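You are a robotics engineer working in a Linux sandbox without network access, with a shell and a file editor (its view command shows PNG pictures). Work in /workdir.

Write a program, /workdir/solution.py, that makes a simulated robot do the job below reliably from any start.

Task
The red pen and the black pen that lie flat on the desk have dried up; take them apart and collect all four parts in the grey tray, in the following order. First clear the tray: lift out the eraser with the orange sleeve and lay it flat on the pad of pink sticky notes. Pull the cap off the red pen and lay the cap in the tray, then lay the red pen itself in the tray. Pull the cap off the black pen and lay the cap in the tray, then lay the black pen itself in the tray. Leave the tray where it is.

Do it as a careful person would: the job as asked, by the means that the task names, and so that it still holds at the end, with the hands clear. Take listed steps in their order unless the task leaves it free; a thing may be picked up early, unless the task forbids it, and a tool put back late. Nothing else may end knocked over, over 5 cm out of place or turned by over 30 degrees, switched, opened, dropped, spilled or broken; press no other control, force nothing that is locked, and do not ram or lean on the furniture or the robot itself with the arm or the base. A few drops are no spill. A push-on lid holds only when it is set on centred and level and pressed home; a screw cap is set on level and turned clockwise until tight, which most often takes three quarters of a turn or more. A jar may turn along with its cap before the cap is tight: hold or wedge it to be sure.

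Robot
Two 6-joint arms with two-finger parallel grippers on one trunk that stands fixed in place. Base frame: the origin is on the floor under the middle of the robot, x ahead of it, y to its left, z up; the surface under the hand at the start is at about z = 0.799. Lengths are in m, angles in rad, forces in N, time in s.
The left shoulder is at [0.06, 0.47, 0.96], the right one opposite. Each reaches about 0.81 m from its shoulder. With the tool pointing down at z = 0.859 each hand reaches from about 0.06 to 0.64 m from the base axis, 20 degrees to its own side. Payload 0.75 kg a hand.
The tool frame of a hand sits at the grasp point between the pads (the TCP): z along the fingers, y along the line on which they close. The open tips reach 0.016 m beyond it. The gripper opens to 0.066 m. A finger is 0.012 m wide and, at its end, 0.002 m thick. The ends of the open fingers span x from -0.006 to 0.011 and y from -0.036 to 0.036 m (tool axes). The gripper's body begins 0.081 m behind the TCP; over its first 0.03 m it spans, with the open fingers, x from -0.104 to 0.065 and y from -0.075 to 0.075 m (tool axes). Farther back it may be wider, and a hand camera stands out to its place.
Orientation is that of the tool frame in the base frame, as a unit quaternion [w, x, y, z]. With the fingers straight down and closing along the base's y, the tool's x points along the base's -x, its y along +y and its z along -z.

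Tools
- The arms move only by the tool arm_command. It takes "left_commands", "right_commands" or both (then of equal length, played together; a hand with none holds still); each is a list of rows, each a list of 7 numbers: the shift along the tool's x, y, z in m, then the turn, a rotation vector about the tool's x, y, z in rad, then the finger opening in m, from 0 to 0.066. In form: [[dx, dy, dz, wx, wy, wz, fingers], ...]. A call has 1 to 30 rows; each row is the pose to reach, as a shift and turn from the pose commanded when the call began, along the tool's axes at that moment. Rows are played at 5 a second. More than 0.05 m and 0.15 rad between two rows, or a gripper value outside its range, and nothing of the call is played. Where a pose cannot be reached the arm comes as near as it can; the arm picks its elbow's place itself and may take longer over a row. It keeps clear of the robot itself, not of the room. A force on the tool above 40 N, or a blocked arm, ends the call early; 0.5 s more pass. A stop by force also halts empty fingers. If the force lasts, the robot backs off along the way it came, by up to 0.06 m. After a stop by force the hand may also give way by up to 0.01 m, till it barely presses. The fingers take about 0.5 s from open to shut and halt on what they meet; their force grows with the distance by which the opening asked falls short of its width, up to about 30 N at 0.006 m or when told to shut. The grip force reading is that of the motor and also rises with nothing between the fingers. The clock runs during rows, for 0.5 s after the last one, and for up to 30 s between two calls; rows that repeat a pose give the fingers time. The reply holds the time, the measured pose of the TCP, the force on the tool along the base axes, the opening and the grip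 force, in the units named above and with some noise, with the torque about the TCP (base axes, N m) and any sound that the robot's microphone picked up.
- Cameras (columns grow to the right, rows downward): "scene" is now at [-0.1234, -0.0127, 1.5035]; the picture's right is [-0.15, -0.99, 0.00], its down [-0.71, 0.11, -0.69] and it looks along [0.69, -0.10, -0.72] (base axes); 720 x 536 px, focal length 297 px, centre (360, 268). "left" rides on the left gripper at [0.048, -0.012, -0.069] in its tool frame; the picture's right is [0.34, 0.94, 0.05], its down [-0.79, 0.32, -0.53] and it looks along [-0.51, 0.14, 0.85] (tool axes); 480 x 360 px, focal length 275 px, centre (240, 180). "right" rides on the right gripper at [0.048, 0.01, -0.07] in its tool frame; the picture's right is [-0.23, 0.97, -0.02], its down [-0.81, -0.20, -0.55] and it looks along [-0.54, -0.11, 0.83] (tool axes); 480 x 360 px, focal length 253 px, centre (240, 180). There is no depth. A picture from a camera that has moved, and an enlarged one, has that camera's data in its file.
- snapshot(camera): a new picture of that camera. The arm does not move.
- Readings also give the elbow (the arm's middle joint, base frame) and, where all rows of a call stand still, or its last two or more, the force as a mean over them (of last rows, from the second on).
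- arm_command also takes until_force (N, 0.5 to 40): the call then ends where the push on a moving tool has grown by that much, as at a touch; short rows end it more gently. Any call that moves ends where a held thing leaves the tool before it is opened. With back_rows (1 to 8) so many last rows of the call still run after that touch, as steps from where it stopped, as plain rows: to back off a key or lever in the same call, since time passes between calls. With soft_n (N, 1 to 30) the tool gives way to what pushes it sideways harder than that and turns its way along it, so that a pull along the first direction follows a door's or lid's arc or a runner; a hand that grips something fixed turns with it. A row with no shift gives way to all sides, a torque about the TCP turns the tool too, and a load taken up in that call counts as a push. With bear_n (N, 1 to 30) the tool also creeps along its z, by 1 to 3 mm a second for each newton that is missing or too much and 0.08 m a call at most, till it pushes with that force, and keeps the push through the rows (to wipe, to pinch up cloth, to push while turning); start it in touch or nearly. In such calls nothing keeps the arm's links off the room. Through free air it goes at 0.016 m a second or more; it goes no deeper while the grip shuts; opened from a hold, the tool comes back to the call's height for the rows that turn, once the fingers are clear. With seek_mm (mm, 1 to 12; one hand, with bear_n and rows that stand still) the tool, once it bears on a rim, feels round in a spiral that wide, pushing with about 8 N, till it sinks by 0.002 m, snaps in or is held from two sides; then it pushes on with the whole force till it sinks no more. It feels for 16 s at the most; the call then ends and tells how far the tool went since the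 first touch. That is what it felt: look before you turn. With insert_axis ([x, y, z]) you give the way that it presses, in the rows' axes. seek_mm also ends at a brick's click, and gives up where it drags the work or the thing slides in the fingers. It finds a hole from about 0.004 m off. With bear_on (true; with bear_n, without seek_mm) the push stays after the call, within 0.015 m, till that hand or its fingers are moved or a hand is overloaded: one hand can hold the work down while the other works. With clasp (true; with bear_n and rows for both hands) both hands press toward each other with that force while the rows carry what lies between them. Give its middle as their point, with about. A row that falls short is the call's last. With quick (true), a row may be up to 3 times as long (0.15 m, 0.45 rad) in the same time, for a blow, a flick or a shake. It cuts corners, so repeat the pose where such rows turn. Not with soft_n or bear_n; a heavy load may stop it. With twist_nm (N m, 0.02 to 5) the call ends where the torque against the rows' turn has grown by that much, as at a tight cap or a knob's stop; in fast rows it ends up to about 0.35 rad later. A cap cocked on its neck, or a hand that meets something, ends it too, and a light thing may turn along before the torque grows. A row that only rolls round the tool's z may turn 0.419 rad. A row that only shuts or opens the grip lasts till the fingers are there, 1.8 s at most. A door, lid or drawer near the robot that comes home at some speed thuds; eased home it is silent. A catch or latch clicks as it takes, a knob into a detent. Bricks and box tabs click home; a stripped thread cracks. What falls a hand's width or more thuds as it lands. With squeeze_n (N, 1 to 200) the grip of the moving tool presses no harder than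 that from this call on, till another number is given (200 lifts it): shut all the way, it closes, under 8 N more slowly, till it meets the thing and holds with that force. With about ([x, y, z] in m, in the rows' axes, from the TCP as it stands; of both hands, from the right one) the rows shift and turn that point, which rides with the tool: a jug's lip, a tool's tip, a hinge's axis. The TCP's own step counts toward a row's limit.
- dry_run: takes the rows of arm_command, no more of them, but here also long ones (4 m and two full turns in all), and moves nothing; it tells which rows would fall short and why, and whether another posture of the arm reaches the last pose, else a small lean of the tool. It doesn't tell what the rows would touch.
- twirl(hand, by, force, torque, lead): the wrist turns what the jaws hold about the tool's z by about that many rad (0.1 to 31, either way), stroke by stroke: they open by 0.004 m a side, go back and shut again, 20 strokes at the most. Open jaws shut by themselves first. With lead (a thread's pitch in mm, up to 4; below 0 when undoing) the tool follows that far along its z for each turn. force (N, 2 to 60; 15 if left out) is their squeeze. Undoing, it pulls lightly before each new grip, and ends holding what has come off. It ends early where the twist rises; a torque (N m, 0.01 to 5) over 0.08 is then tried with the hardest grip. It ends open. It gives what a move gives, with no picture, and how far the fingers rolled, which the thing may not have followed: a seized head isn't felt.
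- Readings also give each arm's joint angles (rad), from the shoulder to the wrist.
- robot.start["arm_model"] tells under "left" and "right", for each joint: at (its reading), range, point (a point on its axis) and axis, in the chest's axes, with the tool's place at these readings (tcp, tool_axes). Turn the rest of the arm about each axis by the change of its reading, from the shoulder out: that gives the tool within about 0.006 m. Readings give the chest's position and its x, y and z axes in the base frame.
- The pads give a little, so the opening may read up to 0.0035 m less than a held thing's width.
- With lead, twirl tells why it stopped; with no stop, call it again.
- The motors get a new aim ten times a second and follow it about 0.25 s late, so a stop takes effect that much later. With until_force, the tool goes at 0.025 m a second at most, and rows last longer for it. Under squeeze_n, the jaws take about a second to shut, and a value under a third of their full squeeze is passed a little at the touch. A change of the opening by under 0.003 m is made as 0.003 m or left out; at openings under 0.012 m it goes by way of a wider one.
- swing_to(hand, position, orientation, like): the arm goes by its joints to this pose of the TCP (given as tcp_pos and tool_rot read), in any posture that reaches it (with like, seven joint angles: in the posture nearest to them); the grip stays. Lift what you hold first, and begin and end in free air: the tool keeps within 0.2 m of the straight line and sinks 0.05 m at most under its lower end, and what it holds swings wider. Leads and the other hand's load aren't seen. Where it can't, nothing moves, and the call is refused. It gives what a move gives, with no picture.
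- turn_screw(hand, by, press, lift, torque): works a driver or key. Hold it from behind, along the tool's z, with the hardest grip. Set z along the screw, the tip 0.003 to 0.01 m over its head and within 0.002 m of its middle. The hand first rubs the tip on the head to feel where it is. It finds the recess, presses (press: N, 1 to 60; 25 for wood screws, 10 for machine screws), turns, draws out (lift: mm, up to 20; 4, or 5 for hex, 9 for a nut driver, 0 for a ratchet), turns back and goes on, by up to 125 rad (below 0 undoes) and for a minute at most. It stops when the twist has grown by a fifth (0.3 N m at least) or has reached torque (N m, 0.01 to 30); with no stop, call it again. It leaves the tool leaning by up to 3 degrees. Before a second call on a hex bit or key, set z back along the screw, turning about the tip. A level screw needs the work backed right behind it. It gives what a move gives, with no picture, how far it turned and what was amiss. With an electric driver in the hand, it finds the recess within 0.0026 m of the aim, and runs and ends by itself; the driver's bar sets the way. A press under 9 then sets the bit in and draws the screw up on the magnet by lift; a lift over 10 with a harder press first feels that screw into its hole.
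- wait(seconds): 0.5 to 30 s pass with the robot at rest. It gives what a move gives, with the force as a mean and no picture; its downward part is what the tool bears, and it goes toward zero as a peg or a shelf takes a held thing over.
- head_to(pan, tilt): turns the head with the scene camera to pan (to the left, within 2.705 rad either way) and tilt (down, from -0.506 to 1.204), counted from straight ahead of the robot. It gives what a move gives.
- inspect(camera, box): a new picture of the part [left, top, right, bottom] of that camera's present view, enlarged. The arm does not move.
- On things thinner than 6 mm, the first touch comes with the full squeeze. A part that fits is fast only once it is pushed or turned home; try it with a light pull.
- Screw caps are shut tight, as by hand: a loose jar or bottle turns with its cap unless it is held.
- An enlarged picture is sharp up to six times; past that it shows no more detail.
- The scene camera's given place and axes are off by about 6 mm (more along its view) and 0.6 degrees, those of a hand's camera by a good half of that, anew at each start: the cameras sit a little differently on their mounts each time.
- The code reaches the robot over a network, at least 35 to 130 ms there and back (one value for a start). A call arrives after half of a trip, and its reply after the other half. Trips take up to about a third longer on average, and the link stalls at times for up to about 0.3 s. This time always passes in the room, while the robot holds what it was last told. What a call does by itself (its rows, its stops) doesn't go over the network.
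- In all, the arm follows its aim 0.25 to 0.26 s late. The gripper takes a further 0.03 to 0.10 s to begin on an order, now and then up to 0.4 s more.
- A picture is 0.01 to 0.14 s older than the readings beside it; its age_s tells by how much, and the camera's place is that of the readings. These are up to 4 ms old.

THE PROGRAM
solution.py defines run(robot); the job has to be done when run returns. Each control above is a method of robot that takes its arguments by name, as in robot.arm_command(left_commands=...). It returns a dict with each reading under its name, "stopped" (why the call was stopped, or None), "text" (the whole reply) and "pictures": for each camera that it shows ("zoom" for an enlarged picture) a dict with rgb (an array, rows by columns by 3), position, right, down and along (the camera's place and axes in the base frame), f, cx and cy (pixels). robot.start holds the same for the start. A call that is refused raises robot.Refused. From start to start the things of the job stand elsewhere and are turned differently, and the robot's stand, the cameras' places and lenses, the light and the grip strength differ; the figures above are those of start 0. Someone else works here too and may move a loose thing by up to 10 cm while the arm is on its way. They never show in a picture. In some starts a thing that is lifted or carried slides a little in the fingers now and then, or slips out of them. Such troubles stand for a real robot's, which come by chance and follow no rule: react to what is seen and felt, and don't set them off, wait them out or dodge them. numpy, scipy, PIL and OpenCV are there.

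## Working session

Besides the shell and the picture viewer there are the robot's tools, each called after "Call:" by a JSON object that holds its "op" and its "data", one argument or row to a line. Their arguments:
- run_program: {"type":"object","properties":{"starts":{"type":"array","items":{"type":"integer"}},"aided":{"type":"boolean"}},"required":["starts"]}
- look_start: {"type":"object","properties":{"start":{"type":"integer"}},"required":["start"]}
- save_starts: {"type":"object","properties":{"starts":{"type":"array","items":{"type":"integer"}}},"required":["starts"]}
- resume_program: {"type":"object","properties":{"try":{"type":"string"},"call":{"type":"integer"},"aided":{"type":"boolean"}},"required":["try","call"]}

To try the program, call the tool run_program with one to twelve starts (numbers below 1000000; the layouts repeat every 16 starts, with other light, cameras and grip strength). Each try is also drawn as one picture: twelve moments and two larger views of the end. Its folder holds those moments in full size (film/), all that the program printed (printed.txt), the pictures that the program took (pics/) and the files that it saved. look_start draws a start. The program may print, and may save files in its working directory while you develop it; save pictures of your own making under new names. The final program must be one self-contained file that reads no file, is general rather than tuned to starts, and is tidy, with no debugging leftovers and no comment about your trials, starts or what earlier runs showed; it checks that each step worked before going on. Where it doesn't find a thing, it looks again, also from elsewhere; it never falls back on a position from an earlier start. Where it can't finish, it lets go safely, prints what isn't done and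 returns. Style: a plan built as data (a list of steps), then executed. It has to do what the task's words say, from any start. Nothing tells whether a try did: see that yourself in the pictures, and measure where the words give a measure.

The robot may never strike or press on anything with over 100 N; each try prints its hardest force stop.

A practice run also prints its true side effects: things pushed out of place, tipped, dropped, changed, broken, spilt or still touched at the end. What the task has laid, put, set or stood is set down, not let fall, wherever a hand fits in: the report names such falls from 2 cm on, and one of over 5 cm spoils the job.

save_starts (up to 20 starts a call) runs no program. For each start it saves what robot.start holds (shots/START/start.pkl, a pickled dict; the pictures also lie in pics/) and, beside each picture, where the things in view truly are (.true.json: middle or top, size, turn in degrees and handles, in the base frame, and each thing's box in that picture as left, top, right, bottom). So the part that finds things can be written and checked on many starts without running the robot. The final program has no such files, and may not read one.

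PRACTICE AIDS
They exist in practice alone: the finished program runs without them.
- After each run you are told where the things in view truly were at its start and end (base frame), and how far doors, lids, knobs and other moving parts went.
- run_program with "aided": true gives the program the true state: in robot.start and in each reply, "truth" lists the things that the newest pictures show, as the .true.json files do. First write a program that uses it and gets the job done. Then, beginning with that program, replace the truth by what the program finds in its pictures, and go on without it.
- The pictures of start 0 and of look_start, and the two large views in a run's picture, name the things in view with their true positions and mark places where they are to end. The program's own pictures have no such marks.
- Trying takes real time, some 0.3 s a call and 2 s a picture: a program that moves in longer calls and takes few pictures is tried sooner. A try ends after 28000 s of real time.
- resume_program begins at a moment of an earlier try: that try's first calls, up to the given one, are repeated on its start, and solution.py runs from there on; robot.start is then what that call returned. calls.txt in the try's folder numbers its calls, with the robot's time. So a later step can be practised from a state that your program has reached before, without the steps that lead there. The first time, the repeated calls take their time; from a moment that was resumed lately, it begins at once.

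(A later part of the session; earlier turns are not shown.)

```bash
cd /workdir && cat src/c_arm.py src/d_plan.py
```

```text
# ---------------------------------------------------------------- arms

FINGERS_DOWN = np.diag([-1.0, 1.0, -1.0])


def tool_axes(poses):
    """A hand's pose is x, y, z of its fingertips, then heading, sideways tilt and lean. The
    fingers point along the heading by the lean, with the hand's camera underneath."""
    return Rotation.from_euler("ZXY", poses[..., 3:] * [1, 1, -1]).as_matrix() @ FINGERS_DOWN


def shifted(pose, ahead=0.0, up=0.0):
    return pose + [*(ahead * direction(pose[3])), up, 0, 0, 0]


def finger_points(opening, side, lengths):
    """Corners of a finger's cross sections at these lengths back from its tip, tool frame."""
    return np.array([(x, side * (opening / 2 + y), TIP[2] - back) for back in lengths
                     for x in (0.007 + 0.1 * back, -0.003 - 0.1 * back)
                     for y in (0, 0.002 + 0.8 * min(back, 0.048))])


class Link:
    """The robot, with its latest readings."""

    def __init__(self, robot):
        self.robot = robot
        self.readings = robot.start

    def call(self, control, **arguments):
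        reply = getattr(self.robot, control)(**arguments)
        if "left_tcp_pos" in reply:
            self.readings = reply
        TRACE_CALL(control, arguments, reply)
        return reply


class Arm:
    SLACK = np.array([0.002, 0.02, 0.0065])     # by how much waist, shoulder and elbow stop short
    FRICTION = np.array([[-2.6, -1.7], [4.5, 2.1]])     # torques that lower and that raise shoulder and elbow
    SAG = 0.02                                  # by how much the tool droops under its command

    def __init__(self, link, name, last_at):
        self.link, self.name, self.last_at = link, name, last_at
        model = link.robot.start["arm_model"][name]
        shoulder, elbow, wrist = np.array(model["point"])[[1, 3, 5]]
        self.shoulder = shoulder + link.readings["chest position"]
        self.side = np.sign(shoulder[1])
        self.upper, self.fore = np.linalg.norm(elbow - shoulder), np.linalg.norm(wrist - elbow)
        self.hand = np.linalg.norm(model["tcp"] - wrist)
        self.lowest = np.arcsin((elbow - shoulder)[2] / self.upper) + model["at"][1] - model["range"][1][1]
        self.least_spare = 0.008                            # reach that is to be left; grows where it fails
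        self.slack = np.zeros(3)
        self.opening = WIDE_OPEN
        self.mount = np.zeros(3)                            # true less given place of its camera
        self.offset, self.twist = np.zeros(3), np.eye(3)    # from the read pose to the true one
        self.load = None

    @property
    def width(self):
        return self.link.readings[self.name + "_width"]

    def read_frame(self):
        w, x, y, z = self.link.readings[self.name + "_tool_rot"]
        return np.array(self.link.readings[self.name + "_tcp_pos"]), Rotation.from_quat([x, y, z, w]).as_matrix()

    def frame(self):
        tcp, axes = self.read_frame()
        return tcp + self.offset, axes @ self.twist

    @property
    def pose(self):
        tcp, axes = self.frame()
        return np.r_[tcp + axes @ TIP, Rotation.from_matrix(axes @ FINGERS_DOWN).as_euler("ZXY") * [1, 1, -1]]

    def to_read(self, poses):
        """TCP and tool axes as they read when the hand truly is at these poses."""
        axes = tool_axes(poses)
        return poses[..., :3] - axes @ TIP - self.offset, axes @ self.twist.T

    def joints(self, tcp, axes):
        """Waist, shoulder and elbow angles (upward positive), and the reach that is left."""
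        wrist = tcp - self.hand * axes[..., 2] - self.shoulder
        span = np.linalg.norm(wrist, axis=-1)
        near, far = (np.arccos(np.clip((a * a + span * span - b * b) / (2 * a * span), -1, 1))
                     for a, b in ((self.upper, self.fore), (self.fore, self.upper)))
        angles = [np.arctan2(wrist[..., 1], wrist[..., 0]), np.arcsin(wrist[..., 2] / span) + near, -near - far]
        return np.stack(angles, axis=-1), self.upper + self.fore - span

    def efforts(self):
        """How hard shoulder and elbow strain upward, by the force reading: at 1 and -1 they begin to move."""
        waist, lift, fold = self.joints(*self.read_frame())[0]
        force = np.array(self.link.readings[self.name + "_contact_force"])
        slopes = np.array([lift, lift + fold])
        upper, fore = [self.upper, self.fore] * (force[:2] @ direction(waist) * np.sin(slopes) - force[2] * np.cos(slopes))
        return 2 * ([upper + fore, fore] - self.FRICTION[0]) / np.ptp(self.FRICTION, axis=0) - 1

    def strain(self, poses):
        """Cost of poses for a stretched arm or a straight wrist; infinite where they can't be had."""
        tcp, axes = self.to_read(poses)
        angles, spare = self.joints(tcp, axes)
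        waist, slope = angles[:, 0], angles[:, 1] + angles[:, 2]
        outward, across = spin(axes[:, :2, 2], -waist).T
        bend = np.hypot(np.maximum(outward * np.sin(slope) - axes[:, 2, 2] * np.cos(slope), 0), across)
        possible = ((spare > self.least_spare) & (spare < 0.4) & (angles[:, 1] > self.lowest + 0.04)
                    & (bend > 0.2) & (np.abs(poses[:, 3] - waist) < 1.9))
        return np.where(possible, 3 * ramp(spare, 0.035, 0.008) ** 2 + ramp(bend, 0.4, 0.2), np.inf)

    def rows(self, goal, pace):
        """Rows that ease the hand to a pose, leading each joint by its slack."""
        start = self.pose
        way = goal - start
        count = int(np.clip(np.ceil(max(np.linalg.norm(way[:3]) / pace, np.linalg.norm(way[3:]) / 0.07)), 1, 28))
        shares = np.linspace(0, 1, count + 1)[:, None]
        tcps, frames = self.to_read(start + way * (shares - 0.06 * np.sin(2 * np.pi * shares)))
        angles = self.joints(tcps, frames)[0]

        def hinges(waist):
            return np.array([UP, *[[np.sin(waist), -np.cos(waist), 0]] * 2])

        felt = np.clip(self.efforts() + [[-0.15], [0.15]], -1, 1) * self.SLACK[1:]
        self.slack = np.r_[self.slack[0], np.clip(self.slack[1:], *felt)]
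        commanded = turn((self.slack + [0, self.SAG, 0]) @ hinges(angles[0, 0])) @ frames[0]
        before, rows = self.slack, [np.zeros(6)]
        for tcp, axes, (waist, lift, _), step in zip(tcps[1:], frames[1:], angles[1:], np.diff(angles, axis=0)):
            self.slack = np.clip(self.slack + self.SLACK * step / 0.002, -self.SLACK, self.SLACK)
            elbow = self.shoulder + self.upper * np.r_[np.cos(lift) * direction(waist), np.sin(lift)]
            leads = (self.slack - before)[:, None] * hinges(waist)
            shift = tcp - tcps[0] + np.cross(leads, tcp - [self.shoulder, self.shoulder, elbow]).sum(axis=0)
            row = np.r_[shift @ commanded, rotvec_of(frames[0].T @ turn(leads.sum(axis=0)) @ axes)]
            stride = row - rows[-1]
            rows.append(rows[-1] + stride / max(1, np.linalg.norm(stride[:3]) / 0.048,
                                                np.linalg.norm(stride[3:]) / 0.14))
        return [[*row.tolist(), self.opening] for row in rows[1:]]

    def rows_back(self, step, count):
        """Rows that draw the hand straight back along its heading."""
        back = at_height(-direction(self.pose[3]), 0.0) @ self.read_frame()[1]
        return [[*(back * step * (row + 1)).tolist(), 0.0, 0.0, 0.0, self.opening] for row in range(count)]

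    def command(self, rows):
        reply = self.link.call("arm_command", **{self.name + "_commands": rows})
        self.check_load()
        return reply

    def move(self, goal, pace=0.02):
        self.command(self.rows(goal, pace))
        TRACE("  move", self.name, goal[:3] * 1000, np.degrees(goal[3:]), "err", (self.pose - goal)[:3] * 1000, np.degrees((self.pose - goal)[3:]), self.link.readings[self.name + "_contact_force"], self.efforts() * 10, self.width)

    def go(self, goal, within=0.004, pace=0.02):
        """Move to a pose and correct until the fingertips are there."""
        for _ in range(5):
            self.move(goal, pace)
            miss = self.pose - goal
            if np.linalg.norm(miss[:3]) < within and np.abs(miss[3:]).max() < 0.06:
                return
        if np.linalg.norm(miss[:3]) > within + 0.006 or np.abs(miss[3:]).max() > 0.15:
            if self.joints(*self.to_read(goal))[1] < self.least_spare + 0.01:
                self.least_spare += 0.006
            raise Setback(f"the {self.name} hand did not get where it was sent")

    def come_over(self, pose, height):
        """Bring the fingertips to this height over a pose, steeply at the last."""
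        if np.linalg.norm(self.pose[:2] - pose[:2]) > 0.035:
            self.move(shifted(pose, -0.01, max(self.pose[2] - pose[2] - 0.01, 0.038)), 0.015)
        self.go(shifted(pose, up=height), 0.003, 0.01)

    def rise(self, z):
        """Bring the fingertips straight up to at least this height."""
        goal = np.r_[self.pose[:2], z, self.pose[3:]]
        for _ in range(3):
            if self.pose[2] < z - 0.005:
                self.move(goal, 0.012)

    def sink(self, goal, touch):
        """Lower the hand in small steps, to the pose's height or, with touch, until it rests
        lightly on what is there. Gives how far above that height it ended."""
        lag = 0.0
        for _ in range(20):
            height = self.pose[2] - goal[2]
            resting = lag > np.clip(0.7 * height, 0.0014, 0.01) and self.efforts()[0] < -1.05
            if resting or height < (-0.006 if touch else 0.0008):
                break
            step = np.clip(height - 0.001, 0.002, 0.004) if touch else min(height, 0.004)
            astray = height > 0.005 and np.linalg.norm(self.pose[:2] - goal[:2]) > 0.003
            self.move(shifted(goal, up=height - step) if astray and not lag else shifted(self.pose, up=-step))
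            sunk = height - (self.pose[2] - goal[2])
            lag = lag + step - sunk if sunk < 0.4 * step else 0.0
        return self.pose[2] - goal[2]

    def lift_off(self):
        """Raise the fingertips just clear of what they touch."""
        z = self.pose[2]
        for _ in range(8):
            if self.pose[2] < z + 0.0012:
                self.move(shifted(self.pose, up=0.0012))

    def learn_height(self, error):
        """The fingertips touch a surface while they seem to be this far above it."""
        self.mount = self.mount + error * UP @ self.frame()[1]
        self.offset = self.offset - error * UP

    def set_fingers(self, opening):
        """Move the fingers, after easing off whatever their tips may bear on."""
        rows = self.rows(shifted(self.pose, up=0.0005), 0.01)
        self.opening = float(min(opening, WIDE_OPEN))
        for _ in range(3):
            rows += [rows[0][:6] + [self.opening]] * 3
            if not self.command(rows)["stopped"]:
                break
            rows = [[0.0] * 6 + [self.opening]]

    def check_load(self):
        """Keep track of where the load is, and notice when it has left the fingers."""
        load = self.load
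        if load:
            self.last_at[load.name] = self.pose[:2] - load.along * direction(self.pose[3] - load.skew)
            if self.width < 0.5 * load.width:
                self.load = None
                raise Setback(f"the {load.name} slipped out of the {self.name} hand")

    def view(self, picture):
        """A picture of the hand's camera, placed by the hand's true pose, the fingers left out."""
        view = View(picture)
        (read_tcp, read_axes), (tcp, axes) = self.read_frame(), self.frame()
        view.position = tcp + axes @ ((view.position - read_tcp) @ read_axes + self.mount)
        view.axes = axes @ read_axes.T @ view.axes
        for side in (-1, 1):
            corners = view.project(tcp + finger_points(self.width, side, (0, 0.048, 0.085)) @ axes.T)
            cv2.fillConvexPoly(view.clear, cv2.convexHull(corners.clip(-5000, 5000).astype(np.int32)), 0)
        view.clear = cv2.erode(view.clear, np.ones((13, 13), np.uint8))
        return view

    def snapshot(self):
        return self.link.call("snapshot", camera=self.name)["pictures"][self.name]

    def locate(self, desk_map, degrees=6):
        """Correct the hand's pose by what its camera sees of the desk. Gives that view, and
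        whether the desk was recognised in it."""
        view = self.view(self.snapshot())
        tcp, axes = self.frame()
        change = desk_map.align(view, tcp, degrees)
        if change:
            self.twist = self.read_frame()[1].T @ change[0] @ axes
            self.offset = self.offset + change[1]
        TRACE_VIEW(self.name, view, self)
        return view, change is not None


# ---------------------------------------------------------------- choosing grasps and places

LEANS = np.radians([15, 25, 32, 37, 42, 47])
PULL_LEANS = np.radians([36, 41])
PULL_GRIPS = {"barrel": -0.039, "cap": 0.045}   # along the capped pen, from its middle
PULL_STROKE = 0.065
OPEN_BY = 0.018         # fingers wider than the thing, to take it
RELEASE_BY = 0.007      # and to let go of it
CLEAR = 0.0025          # fingertips over the tray's floor or the pad, which they would drag along
TRAY_LAYOUT = {         # across and along the tray, from its middle
    "red barrel": (0.009, 0), "black barrel": (-0.012, 0), "red cap": (0.02, -0.04), "black cap": (-0.022, 0.04)}


@dataclass(frozen=True)
class Hold:
    """How a thing sits in a hand: where along its axis, the hand's heading against that axis,
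    the hand's lean, and the width between the fingers."""
    name: str
    along: float
    skew: float
    lean: float
    width: float

    def poses(self, rests, tilt=0.0, up=0.0):
        """Hand poses for the thing resting at (x, y, z, yaw)."""
        return np.column_stack([rests[:, :2] + self.along * direction(rests[:, 3]), rests[:, 2] + up,
                                wrap(rests[:, 3] + self.skew), np.tile([tilt, self.lean], (len(rests), 1))])


@dataclass(frozen=True)
class Route:
    cost: float
    arm: Arm
    hold: Hold
    take: np.ndarray
    leave: np.ndarray
    rest: np.ndarray


def rest_of(thing):
    return np.array([[*thing.xy, thing.z, thing.yaw]])


def gap(points, thing):
    """Free space between points and a thing; of the tray only the walls count."""
    beside = thing.distance(points[..., :2])
    if thing.kind == "tray":
        beside = np.abs(beside + TRAY_WALL / 2) - TRAY_WALL / 2
    return np.maximum(beside, points[..., 2] - thing.top)


def hand_cost(arm, poses, opening, others, desk_z):
    """Cost of hand poses: strain, lean, tilt, and nearness of fingers or camera to other things."""
    cost = arm.strain(poses) + 12 * poses[:, 4] ** 2 + 8 * (poses[:, 5] - 0.5) ** 2
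    live = np.isfinite(cost)
    if not live.any():
        return cost
    fingers = np.vstack([finger_points(opening, side, np.linspace(0, 0.048, 13)) for side in (-1, 1)])
    body = np.vstack([combinations([0.07], (-0.03, 0, 0.03), [-0.076]), combinations([0.025], (-0.075, 0.075), [-0.078])])
    points = poses[live, None, :3] + (np.vstack([fingers, body]) - TIP) @ tool_axes(poses[live]).transpose(0, 2, 1)
    margin = np.r_[np.full(len(fingers), 0.004), np.full(len(body), 0.008)]
    crowding = ramp(points[:, len(fingers):, 2].min(axis=1) - desk_z, 0.02, 0.005) * 10
    for thing in others:
        short = np.maximum(margin + 0.003 * (thing.kind == "tray") - gap(points, thing), 0).max(axis=1) / 0.004
        crowding += short ** 2 * (0.7 if thing.kind in PEN_KINDS and thing.z == desk_z else 2)
    cost[live] += crowding
    return cost


def rest_cost(name, rests, others, room):
    """Cost of resting places (x, y, z, yaw) that leave less than this room around the thing."""
    shape = SHAPES[kind_of(name)]
    along = np.linspace(-0.5, 0.5, 11)[:, None] * (shape.length - shape.width)
    points = at_height(rests[:, None, :2] + along * direction(rests[:, None, 3]), rests[:, 2:3] - 1)
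    cost = np.zeros(len(rests))
    for thing in others:
        free = gap(points, thing).min(axis=1) - shape.width / 2
        cost += 4 * np.maximum(1 - free / room, 0) ** 2
        if thing.kind == "tray":
            cost[free < 0.003] = np.inf
    return cost


def tilts_for(name):
    """Round things may be rolled about their axis; the eraser has to stay nearly flat."""
    return np.radians([0, -6, 6, -12, 12] if name == "eraser" else [0, -9, 9, -18, 18])


def holds_for(thing):
    skews = np.radians([0, -8, 8, -16, 16]) if thing.kind == "eraser" else [0.0]
    for (rank, along), half_turn, skew, lean in itertools.product(
            enumerate(thing.shape.grips), (0, np.pi), skews, LEANS):
        yield Hold(thing.name, along, half_turn + skew, lean, 2 * thing.half[1]), 0.3 * rank + 30 * skew ** 2


def best_leave(arm, hold, take, places, others, desk_z):
    """The best way for a hand to bring what it holds to one of the places (rests, costs)."""
    rests, costs = places
    options = list(itertools.product(tilts_for(hold.name), (0, 0.004, 0.009)))
    poses = np.vstack([hold.poses(rests, tilt, CLEAR + up + abs(np.sin(tilt)) * (hold.width + RELEASE_BY) / 2)
                       for tilt, up in options])
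    cost = np.concatenate([costs + 250 * up for _, up in options])
    cost += hand_cost(arm, poses, hold.width + RELEASE_BY, others, desk_z) + 0.2 * np.abs(poses[:, 3] - take[3])
    for index in np.argsort(cost)[:200]:
        if np.isfinite(cost[index]) and np.isfinite(arm.strain(np.linspace(take, poses[index], 9)[2:-1])).all():
            return Route(cost[index], arm, hold, take, poses[index], rests[index % len(rests)])
    return None


def best_route(arms, thing, places, others, desk_z):
    """The best way for one of the arms to take a thing and bring it to one of the places."""
    takes = []
    for arm, (hold, dislike) in itertools.product(arms, holds_for(thing)):
        poses = np.vstack([hold.poses(rest_of(thing), tilt) for tilt in tilts_for(thing.name)])
        poses[:, 2] += np.abs(np.sin(poses[:, 4])) * (hold.width + OPEN_BY) / 2
        cost = dislike + hand_cost(arm, poses, hold.width + OPEN_BY, others, desk_z)
        cost += 20 * ((poses[:, 2] - thing.z) / thing.shape.height) ** 2
        takes.append((cost.min(), arm, hold, poses[cost.argmin()]))
    best = None
    for cost, arm, hold, take in sorted(takes, key=lambda entry: entry[0]):
        if cost >= (best.cost if best else np.inf):
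            break
        route = best_leave(arm, hold, take, places, others, desk_z)
        if route and (best is None or cost + route.cost < best.cost):
            best = replace(route, cost=cost + route.cost)
    return best


def best_pull(arms, colour, rests, others, desk_z):
    """For places of a capped pen: the cost of pulling it apart there, and for each place
    which arm takes which part how."""
    options, costs = [], []
    for pair, lean in itertools.product(itertools.permutations(arms), PULL_LEANS):
        roles = [(arm, Hold(f"{colour} {part}", along, np.pi * (along > 0), lean, SHAPES[part].width))
                 for arm, (part, along) in zip(pair, PULL_GRIPS.items())]
        cost = 0
        for arm, hold in roles:
            poses = hold.poses(rests)
            drawn = replace(hold, along=hold.along + np.sign(hold.along) * PULL_STROKE).poses(rests, up=0.012)
            cost += hand_cost(arm, poses, hold.width + OPEN_BY, others, desk_z) + 2 * arm.strain(poses)
            cost += 0.3 * hand_cost(arm, drawn, hold.width, others, desk_z)
        options.append(roles)
        costs.append(cost)
    return np.min(costs, axis=0), [options[i] for i in np.argmin(costs, axis=0)]


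def usable(rests, costs, count):
    order = np.argsort(costs)[:count]
    order = order[np.isfinite(costs[order])]
    return rests[order], costs[order]


def pad_places(pad):
    yaws = np.arange(24) * np.pi / 12
    return combinations([pad.xy[0]], [pad.xy[1]], [pad.floor], pad.yaw + yaws), 0.3 * np.abs(np.cos(2 * yaws))


def tray_places(name, tray, slant, others):
    """Places in the tray. The barrels go side by side and aslant, which leaves the most room
    at their ends, and the caps into the two corners that this leaves free."""
    away = wrap(tray.yaw + np.pi / 2, np.pi)
    yaw = away + np.pi / 2 - slant * 0.33
    wishes = {part: Thing(part, tray.xy + spin(np.array([x, slant * y]), away), yaw, tray.floor)
              for part, (x, y) in TRAY_LAYOUT.items()}
    wish = wishes.pop(name)
    for thing in others:
        if tray.distance(thing.xy) < 0:
            wishes.pop(thing.name, None)
    if wish.kind == "barrel":
        spots = combinations(np.arange(-0.021, 0.022, 0.003), [0], np.arange(72) * np.pi / 36)
    else:
        spots = combinations(np.arange(-0.024, 0.025, 0.004), np.arange(-0.04, 0.041, 0.01), np.arange(24) * np.pi / 12)
    rests = np.column_stack([at_height(tray.xy + spin(spots[:, :2], away), tray.floor), yaw + spots[:, 2]])
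    costs = 80 * np.hypot(np.linalg.norm(rests[:, :2] - wish.xy, axis=1), wrap(spots[:, 2], np.pi) * wish.half[0])
    return usable(rests, costs + rest_cost(name, rests, [*others, *wishes.values()], 0.01), 400)
```

```bash
cd /workdir && sed -n 1,420p src/e_job.py
```

```text
# ---------------------------------------------------------------- the job

def in_work_area(xy):
    return (xy[:, 0] > 0.22) & (xy[:, 0] < 0.8) & (np.abs(xy[:, 1]) < 0.48)


def around(centre, radius):
    return lambda xy: np.linalg.norm(xy - centre, axis=1) < radius


class Job:
    SEEN = 0.42     # least edge contrast of a thing that counts as seen
    SURE = 0.55     # and of one that needs no look elsewhere

    def __init__(self, robot):
        self.link = Link(robot)
        self.last_at = {}           # where to look first for each thing
        self.arms = [Arm(self.link, name, self.last_at) for name in ("left", "right")]
        self.desk_z = ROUGH_DESK[2]
        self.scene = self.desk_map = self.overview = self.slant = self.doubted = None
        self.close_views = []
        self.laid = set()
        self.things = {}            # what the latest survey found
        self.first = None           # the first survey's overview and things
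        self.capped = {"red": True, "black": True}      # None while in doubt

    # ---- looking

    def enlarge(self, xy, angle):
        """An enlarged scene picture, this angle wide, around a place on the desk."""
        height, width = self.scene.rgb.shape[:2]
        size = np.array([1, height / width]) * np.clip(angle * self.scene.f, width / 6, width)
        corner = np.clip(self.scene.project(at_height(xy, self.desk_z)) - size / 2, 0, [width, height] - size)
        box = [int(v) for v in (*corner, *(corner + size))]
        view = View(self.link.call("inspect", camera="scene", box=box)["pictures"]["zoom"])
        TRACE_VIEW("zoom", view, None)
        return view

    def prepare(self):
        """Aim the head, map the desk, and find the desk's height and the hands' true poses."""
        start = self.link.robot.start["pictures"]
        first = [(View(start[arm.name]), *arm.read_frame()) for arm in self.arms]
        sight = ROUGH_DESK - start["scene"]["position"]
        self.link.call("head_to", pan=0.0, tilt=float(np.arctan2(-sight[2], sight[0])))
        for arm, picture in zip(self.arms, first):
            self.park(arm)
            arm.mount = mount_error([picture, (View(arm.snapshot()), *arm.read_frame())], arm.width)
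        self.scene = View(self.link.call("snapshot", camera="scene")["pictures"]["scene"])
        wide = self.enlarge(ROUGH_DESK[:2], 1.1)
        self.desk_map = DeskMap(wide, self.desk_z)
        for arm in self.arms:
            for x, y in ((0.38, 0.25), (0.42, 0.12), (0.34, 0.18), (0.48, 0.2)):
                arm.go(np.array([x, arm.side * y, self.desk_z + 0.16, -arm.side * 0.7, 0, 0]), 0.02)
                if arm.locate(self.desk_map, 12)[1]:
                    break
            else:
                raise Setback(f"the {arm.name} hand's camera did not recognise the desk")
            self.park(arm)
        error = np.mean([arm.offset[2] for arm in self.arms])
        self.desk_z -= error
        for arm in self.arms:
            arm.offset = arm.offset - error * sight / sight[2]
        self.desk_map = DeskMap(wide, self.desk_z)
        TRACE("desk", self.desk_z * 1000, [(a.mount * 1000, a.offset * 1000) for a in self.arms])

    def support(self, name, xy):
        """Height of what a thing at this place lies on."""
        if SHAPES[kind_of(name)].grips:
            for base in (self.things.get("tray"), self.things.get("pad")):
                if base and base.distance(xy) < 0:
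                    return base.floor
        return self.desk_z

    def close_view(self, xy):
        for centre, view in self.close_views:
            if np.linalg.norm(centre - xy) < 0.055:
                return view
        self.close_views.append((xy, self.enlarge(xy, 0.38)))
        return self.close_views[-1][1]

    def spot(self, view, name, allowed, z):
        """The best match in a view, fitted at the height of what it turns out to lie on."""
        thing = find(view, name, z, allowed, self.others(name))
        if thing and self.support(name, thing.xy) != z:
            thing = find(view, name, self.support(name, thing.xy), around(thing.xy, 0.04), self.others(name))
        TRACE("   spot", name, thing and (thing.xy * 1000, round(np.degrees(thing.yaw)), round(thing.scale, 2), round(thing.score, 2)))
        return thing

    def spot_near(self, name, xy):
        """The best match near a place. One that lies off the middle may be only part of the thing."""
        for _ in range(2):
            thing = self.spot(self.close_view(xy), name, around(xy, 0.05), self.support(name, xy))
            if not thing or np.linalg.norm(thing.xy - xy) < 0.015:
                break
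            xy = thing.xy
        return thing

    def area(self, name, radius):
        """Where a thing may be: this near its last place, and not where something else has had
        its colour from the start."""
        if not self.first or name not in self.last_at or kind_of(name) not in PEN_KINDS:
            return in_work_area
        view, things = self.first
        clutter = cv2.dilate(blur(view.colour_map(name, things), 1.5), np.ones((7, 7)))
        return lambda xy: (in_work_area(xy) & around(self.last_at[name], radius)(xy)
                           & (view.sample(clutter, at_height(xy[:, None], self.desk_z + 0.005))[:, 0] < 0.4))

    def look_for(self, name, view, radius=0.16):
        """Look closely where a thing last was and, unless it clearly is there, where a wider view suggests."""
        found = [name in self.last_at and self.spot_near(name, self.last_at[name])]
        if not (found[0] and found[0].score > (self.SEEN if name in self.laid else self.SURE)):
            rough = self.spot(view, name, self.area(name, radius), self.desk_z)
            found.append(rough and self.spot_near(name, rough.xy))
        return max(filter(None, found), key=lambda thing: thing.score, default=None)

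    def note(self, thing):
        if thing and thing.score > self.SEEN:
            self.things[thing.name] = thing
            self.last_at[thing.name] = thing.xy

    def survey(self):
        """Take the hands out of the way and see where everything lies."""
        for arm in self.arms:
            self.withdraw(arm)
        self.overview = self.enlarge(ROUGH_DESK[:2], 0.95)
        self.things, self.close_views = {}, []
        for name in ("tray", "pad", "eraser"):
            if not self.holder(name):
                self.note(self.look_for(name, self.overview))
        for colour in self.capped:
            if self.capped[colour] is None:
                self.capped[colour] = self.looks_capped(colour)
            for part in ["pen"] if self.capped[colour] else ["cap", "barrel"]:
                if not self.holder(f"{colour} {part}"):
                    self.note(self.look_for(f"{colour} {part}", self.overview))
        self.first = self.first or (self.overview, list(self.things.values()))

    def looks_capped(self, colour):
        pen, cap, barrel = (self.look_for(f"{colour} {part}", self.overview) for part in ("pen", "cap", "barrel"))
        if not (pen and cap and barrel and pen.score > self.SEEN):
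            return False
        return bool(max(pen.distance(cap.xy), pen.distance(barrel.xy)) < 0.002)

    def search(self, name):
        """Find a thing that the survey missed: from a free hand over its last place, in closer
        scene pictures all over the desk, then from the hands over the middle of the desk."""
        def from_hands(target):
            for arm in sorted(self.arms, key=lambda arm: np.linalg.norm(target - arm.shoulder[:2])):
                if name not in self.things and not arm.load:
                    view = self.look_down(arm, target)
                    self.note(view and self.spot(view, name, around(target, 0.15), self.support(name, target)))

        if name in self.last_at:
            from_hands(self.last_at[name])
        for centre in combinations((0.38, 0.64), (0, -0.28, 0.28)):
            if name not in self.things:
                self.note(self.look_for(name, self.enlarge(centre, 0.55), np.inf))
        from_hands(ROUGH_DESK[:2])
        return self.things.get(name)

    def look_down(self, arm, xy):
        """A view of a place from a hand's camera, or None if the desk is not recognised in it."""
        towards = xy - arm.shoulder[:2]
        heading = np.arctan2(towards[1], towards[0])
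        stand = arm.shoulder[:2] + direction(heading) * np.clip(np.linalg.norm(towards) - 0.08, 0.3, 0.55)
        arm.opening = WIDE_OPEN
        arm.go(np.r_[stand, self.desk_z + 0.13, heading, 0, 0], 0.02, 0.03)
        view, known = arm.locate(self.desk_map)
        self.park(arm)
        return view if known else None

    def need(self, name):
        if name not in self.things and not self.search(name):
            raise Setback(f"the {name} is nowhere to be seen")
        return self.things[name]

    def others(self, name):
        return [thing for thing in self.things.values() if thing.name != name]

    def holder(self, name):
        return next((arm for arm in self.arms if arm.load and arm.load.name == name), None)

    def take_bearings(self, arm):
        """Correct the pose of a hand that is close over its work; from farther back if need be."""
        view, known = arm.locate(self.desk_map)
        if not known:
            arm.go(shifted(arm.pose, -0.04, 0.015), 0.01)
            view, known = arm.locate(self.desk_map, 8)
        if not known:
            raise Setback(f"the {arm.name} hand's camera did not recognise the desk")
        return view

    def confirm(self, view, thing):
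        """See that a thing is still in its place. Where the scene camera has overruled such a
        doubt, it is not raised again."""
        doubted = self.doubted and self.doubted.name == thing.name and np.linalg.norm(self.doubted.xy - thing.xy) < 0.005
        if not doubted and has_gone(view, thing, self.others(thing.name)):
            self.doubted = thing
            raise Setback(f"the {thing.name} is no longer where it was")

    # ---- moving

    def park(self, arm):
        goal = np.array([0.28, arm.side * 0.47, self.desk_z + 0.19, -arm.side * 0.7, 0, 0])
        if np.linalg.norm(arm.pose[:3] - goal[:3]) > 0.04:
            arm.rise(self.desk_z + TRAVEL)
            arm.go(goal, 0.03, 0.03)

    def withdraw(self, arm):
        """Clear the view: an empty hand parks, a loaded one waits low over the desk."""
        if not arm.load:
            self.park(arm)
            return
        arm.rise(self.desk_z + CARRY)
        spots = combinations([0.41], arm.side * np.linspace(0.45, 0.25, 5))
        spot = max(spots, key=lambda xy: min(self.desk_map.bare_share(xy, 0.06), 0.85))
        arm.go(np.r_[spot, self.desk_z + CARRY, -arm.side * np.pi / 2, 0, arm.load.lean], 0.02)

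    def approach(self, arm, pose, height):
        """Bring a hand to this height over the desk near a pose, far enough behind it for the
        camera to have bare desk close before it. Gives its view from there."""
        arm.rise(self.desk_z + height)
        stands = [shifted(pose, -back, self.desk_z + height - pose[2]) for back in (0.02, 0.04, 0.06, 0.08)]
        arm.go(max(stands, key=lambda stand: min(self.desk_map.bare_share(stand[:2], 0.05), 0.55)), 0.01, 0.025)
        return self.take_bearings(arm)

    def grasp(self, arm, hold, pose, thing):
        """Take a thing from the desk with the fingertips on it. The tray or the pad they would
        drag along, so there they lift off a little before they close."""
        arm.opening = hold.width + OPEN_BY
        self.confirm(self.approach(arm, pose, TRAVEL), thing)
        arm.come_over(pose, 0.017)
        self.confirm(arm.view(arm.snapshot()), thing)
        error = arm.sink(pose, touch=True)
        if error > 0.65 * thing.shape.height:
            raise Setback(f"the fingers came down on something beside the {hold.name}")
        arm.learn_height(error)
        if thing.z != self.desk_z:
            arm.lift_off()
            arm.sink(shifted(pose, up=CLEAR), touch=False)
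        arm.set_fingers(0)
        TRACE("grasped", hold, arm.width, self.link.readings[arm.name + "_gripper_force"], error * 1000, (arm.pose - pose)[:3] * 1000)
        if not 0.004 < arm.width < 1.5 * hold.width:
            arm.set_fingers(max(arm.width, hold.width) + RELEASE_BY)
            arm.learn_height(-error)
            raise Setback(f"the fingers did not close on the {hold.name}")
        arm.load = replace(hold, width=arm.width)
        TRACE_VIEW("held", arm.view(arm.snapshot()), arm)

    def release(self, arm):
        arm.load = None
        arm.set_fingers(arm.width + RELEASE_BY)
        arm.rise(self.desk_z + CARRY)

    def deliver(self, route, base):
        """Carry what a hand holds, low over the desk, and set it down."""
        arm, name = route.arm, route.hold.name
        view = self.approach(arm, route.leave, CARRY)
        if base:
            self.confirm(view, base)
        arm.come_over(route.leave, 0.025)
        left = arm.sink(route.leave, touch=False)
        TRACE("set down", name, left * 1000, route.rest[:3] * 1000, np.degrees(wrap(route.rest[3])))
        if left > 0.015:
            raise Setback(f"something is in the way under the {name}")
        TRACE_VIEW("down", arm.view(arm.snapshot()), arm)
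        self.release(arm)

    def route(self, name, places):
        arm = self.holder(name)
        if not len(places[0]):
            return None
        if arm:
            return best_leave(arm, arm.load, arm.pose, places, self.others(name), self.desk_z)
        return best_route(self.arms, self.need(name), places, self.others(name), self.desk_z)

    def transfer(self, name, route, base=None):
        TRACE("ROUTE", name, route.arm.name, round(route.cost, 1), route.hold, np.degrees(route.take[3:]), np.degrees(route.leave[3:]))
        if not self.holder(name):
            self.grasp(route.arm, route.hold, route.take, self.things[name])
        self.deliver(route, base)

    def desk_places(self, name):
        """Free places on the bare desk between the arms, with their costs."""
        rests = combinations(np.arange(0.35, 0.54, 0.02), np.arange(-0.14, 0.15, 0.02), [self.desk_z],
                             np.arange(24) * np.pi / 12)
        along = np.linspace(-0.6, 0.6, 7)[:, None] * SHAPES[kind_of(name)].length
        points = rests[:, None, :2] + along * direction(rests[:, None, 3])
        bare = self.overview.sample(self.overview.wood, at_height(points, self.desk_z)) > 0.5
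        if name in self.things:
            bare |= self.things[name].distance(points) < 0.02
        return rests, rest_cost(name, rests, self.others(name), 0.04) * 3 + 20 * (1 - bare.mean(axis=1))

    def relay(self, name, places):
        """A route to a place on the desk from where the thing can be taken on to the places."""
        rests, costs = self.desk_places(name)
        costs = costs + 20 * np.linalg.norm(rests[:, :2] - [0.46, 0], axis=1)
        best, least = None, np.inf
        for yaw in np.arange(6) * np.pi / 6:
            alike = np.abs(wrap(rests[:, 3] - yaw, np.pi)) < 0.01
            first = self.route(name, usable(rests[alike], costs[alike], 60))
            if first:
                there = Thing(name, first.rest[:2], first.rest[3], first.rest[2])
                second = best_route(self.arms, there, places, self.others(name), self.desk_z)
                if second and first.cost + second.cost < least:
                    best, least = first, first.cost + second.cost
        return best and replace(best, cost=least)

    # ---- the steps: each has a check whether it is done and a go at it

    def places(self, name, base):
        if base.kind == "pad":
            return pad_places(base)
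        if self.slant is None:
            self.slant = -min(self.arms, key=lambda arm: np.linalg.norm(base.xy - arm.shoulder[:2])).side
        return tray_places(name, base, self.slant, self.others(name))

    def is_laid(self, name, base_name):
        """A thing that was let go of in the tray and shows nowhere is hidden by the others there."""
        if self.holder(name):
            return False
        if name in self.laid and not {name, base_name} <= self.things.keys():
            return True
        base, thing = self.need(base_name), self.search(name)
        if thing:
            TRACE("overhang", name, base.distance(thing.axis()).max() * 1000, base.local(thing.xy) * 1000)
            done = base.distance(thing.axis()).max() < (0.006 if base.kind == "pad" else 0.0)
        else:
            TRACE("HIDDEN", name)
            done = base.kind == "tray" and name in self.last_at and base.distance(self.last_at[name]) < 0
        (self.laid.add if done else self.laid.discard)(name)
        return done

    def lay(self, name, base_name):
        base = self.things[base_name]
        places = self.places(name, base)
        route = self.route(name, places)
        if route is None or route.cost > 10:
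            detour = self.relay(name, places)
            TRACE("relay?", route and route.cost, detour and detour.cost)
            if detour and (route is None or detour.cost < route.cost):
                route, base = detour, None
        if route is None:
            raise Setback(f"no hand can bring the {name} to the {base_name}")
        self.transfer(name, route, base)

    def is_uncapped(self, colour):
        return self.capped[colour] is False

    def uncap(self, colour):
        pen = self.need(f"{colour} pen")
        others = self.others(pen.name)
        (cost,), (roles,) = best_pull(self.arms, colour, rest_of(pen), others, self.desk_z)
        TRACE("pull cost", cost)
        if cost > 3:
            rests, costs = self.desk_places(pen.name)
            costs = costs + 5 * np.linalg.norm(rests[:, :2] - [0.42, 0], axis=1)
            costs += 2 * best_pull(self.arms, colour, rests, others, self.desk_z)[0]
            route = self.route(pen.name, usable(rests, costs, 100))
            if route and route.cost < 2 * cost:
                self.transfer(pen.name, route)
                return
        if not np.isfinite(cost):
            raise Setback(f"the hands cannot both reach the {pen.name}")
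        try:
            for arm, hold in roles:
                self.grasp(arm, hold, hold.poses(rest_of(pen))[0], pen)
            self.capped[colour] = None
            self.pull()
        except Setback:
            self.let_go()
            raise
        self.capped[colour] = False
        (barrel_arm, _), (cap_arm, _) = roles
        cap_arm.load = replace(cap_arm.load, along=0.0)
        self.put_down(barrel_arm)
        self.release(barrel_arm)

    def pull(self):
        """Both hands hold the pen. They lift it, and the arm that is less stretched draws its part
        away, without corrections on the way: these would work the pen loose in the fingers."""
        for _ in range(3):
            if min(arm.pose[2] for arm in self.arms) < self.desk_z + 0.006:
                self.move_both({arm: arm.rows(shifted(arm.pose, up=self.desk_z + 0.01 - arm.pose[2]), 0.05)
                                for arm in self.arms})
        puller, keeper = sorted(self.arms, key=lambda arm: -arm.joints(*arm.read_frame())[1])
        start = np.linalg.norm(puller.pose[:2] - keeper.pose[:2])

        def drawn():
            return np.linalg.norm(puller.pose[:2] - keeper.pose[:2]) - start

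        for _ in range(20):
            reply = self.move_both({puller: puller.rows_back(0.002, 3)})
            TRACE("pull", drawn() * 1000, keeper.pose[:3] * 1000, puller.pose[2] * 1000, reply[keeper.name + "_contact_force"], reply[puller.name + "_contact_force"])
            if reply["stopped"] or drawn() > 0.008 or "pop" in reply["text"]:
                break
        if "pop" not in reply["text"]:
            self.ease(puller, keeper)
            raise Setback("the cap did not come off")
        if drawn() < PULL_STROKE - 0.012:
            puller.go(shifted(puller.pose, drawn() - PULL_STROKE + 0.008), 0.008, 0.005)

    def ease(self, puller, keeper):
        """Take the tension out of a pull: go ahead until the other hand stops springing back."""
        for _ in range(12):
            force = self.link.readings[puller.name + "_contact_force"]
            if force[:2] @ direction(puller.pose[3]) < 2:
                return
            self.move_both({puller: puller.rows_back(-0.002, 3)})

    def move_both(self, rows):
        reply = self.link.call("arm_command", **{arm.name + "_commands": rows[arm] for arm in rows})
        for arm in self.arms:
            arm.check_load()
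        return reply

    def put_down(self, arm):
        """Lower what a hand holds straight onto what is under it."""
        pose = arm.pose
        pose[2] = self.support(arm.load.name, pose[:2]) + 0.001
```

```bash
cd /workdir && sed -n 420,480p src/e_job.py; cat src/z_trace.py build.py dev/rep.py dev/lib.py dev/t.sh dev/ed.py; ls runs | tail -12; ls runs/019* | head -30
```

```text
        pose[2] = self.support(arm.load.name, pose[:2]) + 0.001
        arm.sink(pose, touch=False)

    def let_go(self):
        """Set down whatever is still held, and open the fingers."""
        for arm in self.arms:
            try:
                if arm.load:
                    self.put_down(arm)
            except Setback as setback:
                print(setback)
        for arm in self.arms:
            arm.load = None
            if arm.opening == 0:
                arm.set_fingers(arm.width + OPEN_BY)

    def carry_out(self, plan):
        """Look, have a go at the first step that is not done, and look again, until all are done
        or one has had its attempts. Gives the steps that are left."""
        checks = {"lay": self.is_laid, "uncap": self.is_uncapped}
        actions = {"lay": self.lay, "uncap": self.uncap}
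        attempts = dict.fromkeys(plan, 0)
        pending = list(plan)
        while attempts[pending[0]] <= ATTEMPTS:
            try:
                self.survey()
                pending = list(plan)
                while pending and checks[pending[0][0]](*pending[0][1:]):
                    pending.pop(0)
                if not pending or attempts[pending[0]] == ATTEMPTS:
                    break
                TRACE("STEP", pending[0], attempts[pending[0]], "t", self.link.readings["t"])
                actions[pending[0][0]](*pending[0][1:])
            except (Setback, self.link.robot.Refused) as trouble:
                print(f"Trying to {describe(*pending[0])}: {trouble}")
            attempts[pending[0]] += 1
        return pending


def describe(action, name, base=None):
    if action == "uncap":
        return f"pull the cap off the {name} pen"
    return f"lay the {name} {'in' if base == 'tray' else 'on'} the {base}"


def run(robot):
    job = Job(robot)
    pending = PLAN
    try:
        job.prepare()
        pending = job.carry_out(PLAN)
        job.let_go()
        for arm in job.arms:
            job.park(arm)
    except (Setback, robot.Refused) as trouble:
        print(trouble)
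    for step in pending:
        print("Not done:", describe(*step))
    if not pending:
        print("Done: the eraser lies on the pad and the four parts lie in the tray.")


import pickle as _pk, builtins as _bi
np.set_printoptions(precision=1, suppress=True, linewidth=250, legacy='1.25')
_log=open('trace.txt','w'); _views=[]; _n=[0]; _calls=[]
def TRACE(*a):
    _bi.print(f'[{_n[0]}]',*[round(float(x),3) if isinstance(x,(float,np.floating)) else x for x in a],file=_log,flush=True)
def print(*a):
    TRACE('PRINT',*a); _bi.print(*a)
def TRACE_CALL(c,k,o):
    _n[0]+=1
    _calls.append((c,k,{a:b for a,b in o.items() if a!='pictures'}))
    extra=[l for l in o['text'].split('\n') if not l.startswith(('t:','left_','right_','chest','head pan','left joints','right joints','taken')) and 'times;' not in l and 'stops so far' not in l]
    if extra or o.get('stopped'): TRACE('NOTE',c,o.get('stopped'),[e for e in extra if e!=o.get('stopped')])
def TRACE_VIEW(tag,v,arm,**more):
    _views.append(dict(n=_n[0],tag=tag,rgb=cv2.imencode('.png',v.rgb.astype(np.uint8))[1],position=v.position,axes=v.axes,f=v.f,centre=v.centre,clear=np.packbits(v.clear>0.5),
        pose=arm and arm.pose,frame=arm and arm.frame(),width=arm and arm.width,load=arm and arm.load and vars(arm.load),**more))
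_run=run
def run(robot):
    _calls.append(('start',{},{a:b for a,b in robot.start.items() if a!='pictures'}))
    try: _run(robot)
    finally: _pk.dump(_views,open('views.pkl','wb')); _pk.dump(_calls,open('log.pkl','wb'))
import sys,glob,re
parts=sorted(glob.glob('/workdir/src/[a-y]_*.py'))
s=''.join(open(p).read() for p in parts)
if len(sys.argv)>1 and sys.argv[1]=='final':
    s=''.join(l for l in s.splitlines(True) if not l.lstrip().startswith('TRACE'))
else: s+=open('/workdir/src/z_trace.py').read()
compile(s,'solution.py','exec')
open('/workdir/solution.py','w').write(s); print(len(s.splitlines()),'lines')

if len(sys.argv)>2:
    open('/workdir/solution.py','a').write('\n'+open(sys.argv[2]).read())
import sys,re,glob,numpy as np
for d in sorted(sum([glob.glob('/workdir/runs/'+a+'*') for a in sys.argv[1:]],[])):
    L=open(d+'/trace.txt').read().splitlines(); print('==',d.split('/')[-1]); last=None; pulls=[]; downs=[]; al=[]; grips=[]
    for i,l in enumerate(L):
        n=l.split(']')[0][1:]
        if 'spot tray (' in l:
            v=np.array([float(x) for x in re.findall(r'-?[\d.]+',l.split('array')[1])])
            if v[-1]>0.6:
                if last is not None and np.linalg.norm(v[:2]-last)>2.5: print('  tray moved',n,(v[:2]-last).round())
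                last=v[:2]
        elif 'PRINT' in l or 'HIDDEN' in l or 'align failed' in l or ('NOTE' in l and 'pop' not in l): print('  ',l.replace('(the readings are from after the stop); the commanded pose is now the measured one','')[:150])
        elif 'pop' in l:
            p=[x for x in L[max(i-2,0):i] if '] pull ' in x]
            pulls.append(re.findall(r'\[[^\]]*\]',p[-1])[-1]+' slid '+p[-1].split()[2] if p else '-')
        elif 'set down' in l: downs.append(round(float(re.search(r'set down [a-z ]+ (-?[\d.]+)',l)[1])))
        elif '] align ' in l: al.append(float(l.split()[2]))
        elif 'grasped' in l: grips.append(l.split(') ')[1].split()[1])
    print('   grip',grips[:1],'pulls',pulls,'downs',downs,'align min',min(al) if al else None)
import glob,types
S=types.ModuleType('S'); import sys; sys.modules['S']=S
S.TRACE=S.TRACE_VIEW=S.TRACE_CALL=lambda *a,**k:None
exec(''.join(open(p).read() for p in sorted(glob.glob('/workdir/src/[a-y]_*.py'))),S.__dict__)
import numpy as np, cv2
def toview(v):
    rgb=cv2.imdecode(v['rgb'],1); a=v['axes']
    w=S.View(dict(rgb=rgb,position=v['position'],right=a[:,0],down=a[:,1],along=a[:,2],f=v['f'],cx=v['centre'][0]+.5,cy=v['centre'][1]+.5))
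    w.clear=np.unpackbits(v['clear'])[:w.clear.size].reshape(w.clear.shape).astype(np.float32); return w
t () 
{ 
    awk -F'[][]' -v a=$2 -v b=$3 '$2>=a && $2<=b' runs/$1/trace.txt | grep -v "spot\|overhang" | cut -c1-175;
    echo
}
def sub(p,a,b,c=1):
    s=open(p).read(); assert a in s,(p,a); open(p,'w').write(s.replace(a,b,c))
def between(p,a,b,new):
    s=open(p).read(); i=s.index(a); j=s.index(b,i) if b else len(s); open(p,'w').write(s[:i]+new+s[j:])
A,B,C,D,E,Z=['/workdir/src/'+n+'.py' for n in 'a_head b_see c_arm d_plan e_job z_trace'.split()]
016_start14
016_start15
016_start3
016_start9
017_start13
018_start13
019_start17
019_start26
019_start28
019_start30
019_start31
019_start33
runs/019_start17:
calls.txt
film
film.png
log.pkl
pics
printed.txt
solution.py
trace.txt
views.pkl

runs/019_start26:
calls.txt
film
film.png
log.pkl
pics
printed.txt
solution.py
trace.txt
views.pkl

runs/019_start28:
calls.txt
film
film.png
log.pkl
pics
printed.txt
solution.py
```

```bash
cd /workdir && cat dev/gone.py dev/refit.py dev/vw.py dev/ends.py dev/fric4.py
```

```text
import sys,glob; sys.path[:0]=['/workdir/dev']
from lib import *; from vw import *
res=[]
for d in sorted(sum([glob.glob('/workdir/runs/'+a+'*') for a in sys.argv[1:]],[])):
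    for v in load(d):
        if v['tag']!='check': continue
        w=toview(v); th=S.Thing(**v['thing']); out=[]
        S.TRACE=lambda *a:out.append(a[2:])
        S.has_gone(w,th,[])
        side=S.direction(th.yaw+np.pi/2)
        for k in (-1,1): S.has_gone(w,S.replace(th,xy=th.xy+k*0.016*side+0.016*S.direction(th.yaw)*(th.kind in('tray','pad'))),[])
        res.append((out[0][0],max(out[1][0],out[2][0]),out[0][1],th.name,d.split('_')[-1],v['n'],w,th))
for n in sorted({r[3] for r in res}):
    a=np.array([r[:3] for r in res if r[3]==n]); print(n,len(a),'true',np.sort(a[:,0])[:4].round(2),'shifted',np.sort(a[:,1])[-3:].round(2),'shown',a[:,2].min().round(2))
res.sort(key=lambda r:r[0]); ims=[]
for r in res[:8]:
    w,th=r[6:]; im=(np.clip(w.rgb/255,0,1)**0.7*255).astype(np.uint8)
    for p in w.project(S.at_height(th.axis(15),th.z+th.shape.height/2)): cv2.circle(im,tuple(p.clip(-999,999).astype(int)),2,(0,255,255),-1)
    ims.append(im)
sheet(ims,'/workdir/pics/v.png',4,440,[f'{r[4]} {r[5]} {r[3]} {r[0]:.2f}' for r in res[:8]])
import sys,glob,re; sys.path[:0]=['/workdir/dev']
from lib import *; from vw import *
np.set_printoptions(precision=1,suppress=True,linewidth=200)
kind=sys.argv[1]
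for d in sorted(sum([glob.glob('/workdir/runs/'+a+'*') for a in sys.argv[2:]],[])):
    out=[]
    for v in load(d):
        if v['tag']=='check' and v['thing']['name'].endswith(kind):
            th=S.Thing(**v['thing']); w=toview(v)
            f=S.find(w,th.name,th.z,S.around(th.xy,0.02),[])
            out.append(f"{v['n']}:"+('-' if not f else f"{th.local(f.xy)*1000} {np.degrees(S.wrap(f.yaw-th.yaw,np.pi)):.0f}d s{f.scale/th.scale:.2f} q{f.score:.2f}"))
    print(d[-7:],' | '.join(out))
import sys,pickle,cv2,numpy as np,glob
def load(run):
    p=glob.glob(f'/workdir/runs/{run}')[0] if not run.startswith('/') else run
    return pickle.load(open(p+'/views.pkl','rb'))
def img(v): return cv2.imdecode(v['rgb'],1)
def sheet(vs,out,cols=3,w=480,labels=None):
    ims=[]
    for i,v in enumerate(vs):
        im=v if isinstance(v,np.ndarray) else img(v)
        im=cv2.resize(im,(w,int(w*0.75)),interpolation=cv2.INTER_AREA)
        t=labels[i] if labels else ('' if isinstance(v,np.ndarray) else f"{v['n']} {v['tag']}")
        cv2.putText(im,t,(4,16),0,0.55,(255,255,255),1,cv2.LINE_AA); ims.append(im)
    while len(ims)%cols: ims.append(ims[0]*0)
    cv2.imwrite(out,np.vstack([np.hstack(ims[i:i+cols]) for i in range(0,len(ims),cols)])[...,::-1])
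if __name__=='__main__':
    vs=load(sys.argv[1])
    if len(sys.argv)==2: print([(v['n'],v['tag']) for v in vs])
    else:
        cols,w=int(sys.argv[2]),int(sys.argv[3]); sel=sys.argv[4:]
        sheet([v for v in vs if str(v['n']) in sel or v['tag'] in sel],'/workdir/pics/v.png',cols,w)
import sys,glob,re,cv2,numpy as np
sys.path.insert(0,'/workdir/dev')
from vw import *
ims=[];labels=[]
for d in sorted(sum([glob.glob('/workdir/runs/'+a+'*') for a in sys.argv[1:]],[])):
    vs=[v for v in load(d) if v['tag']=='zoom']
    L=open(d+'/trace.txt').read().splitlines()
    z=float([l for l in L if '] desk ' in l][0].split()[2])/1000
    row=[]
    for name,half in (('tray',0.095),('pad',0.06)):
        l=[l for l in L if f'spot {name} (' in l and float(l.split()[-1].strip(')'))>0.4][-1]
        xy=np.array([float(x) for x in re.findall(r'-?[\d.]+',l.split('array')[1])][:2])/1000
        for v in vs[::-1]:
            s=(np.r_[xy,z+0.01]-v['position'])@v['axes']; p=v['centre']+v['f']*s[:2]/s[2]
            im=img(v); r=half*v['f']/s[2]
            if v['f']>1500 and r*0.7<p[0]<im.shape[1]-r*0.7 and r*.4<p[1]<im.shape[0]-r*.4: break
        w=int(260*half/0.095); k=w/(2*r)
        row.append(cv2.warpAffine(im,np.array([[k,0,w/2-k*p[0]],[0,k,90-k*p[1]]]),(w,180),flags=cv2.INTER_AREA))
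    im=np.hstack(row).astype(np.float32); im=np.clip(im*min(2.5,200/np.percentile(im,98)),0,255).astype(np.uint8)
    cv2.putText(im,d.split('/')[-1],(4,14),0,0.45,(255,255,255),1,cv2.LINE_AA); ims.append(im)
cols=3
while len(ims)%cols: ims.append(ims[0]*0)
cv2.imwrite('/workdir/pics/ends.png',np.vstack([np.hstack(ims[i:i+cols]) for i in range(0,len(ims),cols)])[...,::-1])
from fric3 import *
from lib import S
import types
runs=[r for a in sys.argv[1:] for r in sorted(glob.glob(f'/workdir/runs/{a}*'))]
ALL=[]
for r in runs:
  for h in('left','right'):
    st=pickle.load(open(f'{r}/log.pkl','rb'))[0][2]; arm=S.Arm(S.Link(types.SimpleNamespace(start=st)),h,{})
    T=[t for t in rows(r,h) if len(t['rows'])<=4]
    for t in T:
        p=t['prev']; a0=arm.joints(p['p'],p['R'])[0]; t['d']=arm.joints(t['p'],t['R'])[0]-a0
        hinge=np.array([np.sin(a0[0]),-np.cos(a0[0]),0]); el=arm.shoulder+arm.upper*np.r_[np.cos(a0[1])*S.direction(a0[0]),np.sin(a0[1])]
        E=S.turn(hinge*(p['tau'][2]/250+0.002)); pc=el+E@(p['p']-el); Rc=E@p['R']
        E=S.turn(hinge*(p['tau'][1]/160+0.005)); pc=arm.shoulder+E@(pc-arm.shoulder); Rc=E@Rc
        w=t['rows'][-1]; t['c']=arm.joints(pc+Rc@w[:3],Rc@S.turn(w[3:6]))[0]-arm.joints(pc,Rc)[0]
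    T=[t for t in T if abs(t['tau'][0])<1.5 and abs(t['prev']['tau'][0])<1.5 and np.abs(t['d']).max()<0.12]; out=[]
    for j in (1,2):
        x=np.array([t['tau'][j]-t['prev']['tau'][j] for t in T]); y=np.array([t['c'][j]-t['d'][j] for t in T]); big=np.abs(x)>2.5
        up=[t['tau'][j] for t in T if t['d'][j]>0.004]; dn=[t['tau'][j] for t in T if t['d'][j]<-0.004]
        rev=[abs(t['c'][j]-t['d'][j]) for t in T if abs(t['tau'][j]-t['prev']['tau'][j])>(5,3)[j-1] and abs(t['d'][j])>0.004]
        out.append(f'kp {np.median(x[big]/y[big]):.0f} up {np.mean(up):.1f}±{np.std(up):.1f} dn {np.mean(dn):.1f}±{np.std(dn):.1f} rev {np.mean(rev)*1000:.0f}±{np.std(rev)*1000:.0f}')
    print(r[-11:],h[0],len(T),' | '.join(out)); ALL+=T
for j in (1,2):
  for s in (1,-1):
    T=[t for t in ALL if s*t['d'][j]>0.003 and t['z']>0.83]
    X=np.array([[1,t['prev']['tau'][j],t['r']-0.55,t['d'][j]*100] for t in T]); y=np.array([t['c'][j]-t['d'][j] for t in T])*1000
    b=np.linalg.lstsq(X,y,rcond=None)[0]; print(j,s,len(T),b,'res',(y-X@b).std().round(1))
    m=X[:,1]*s>1; print('   same dir',m.sum(),np.polyfit(X[m,1],y[m],1),y[m].std().round(1),'rev',(~m).sum(),y[~m].mean().round(1),y[~m].std().round(1),(y-X@b)[~m].std().round(1))
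```

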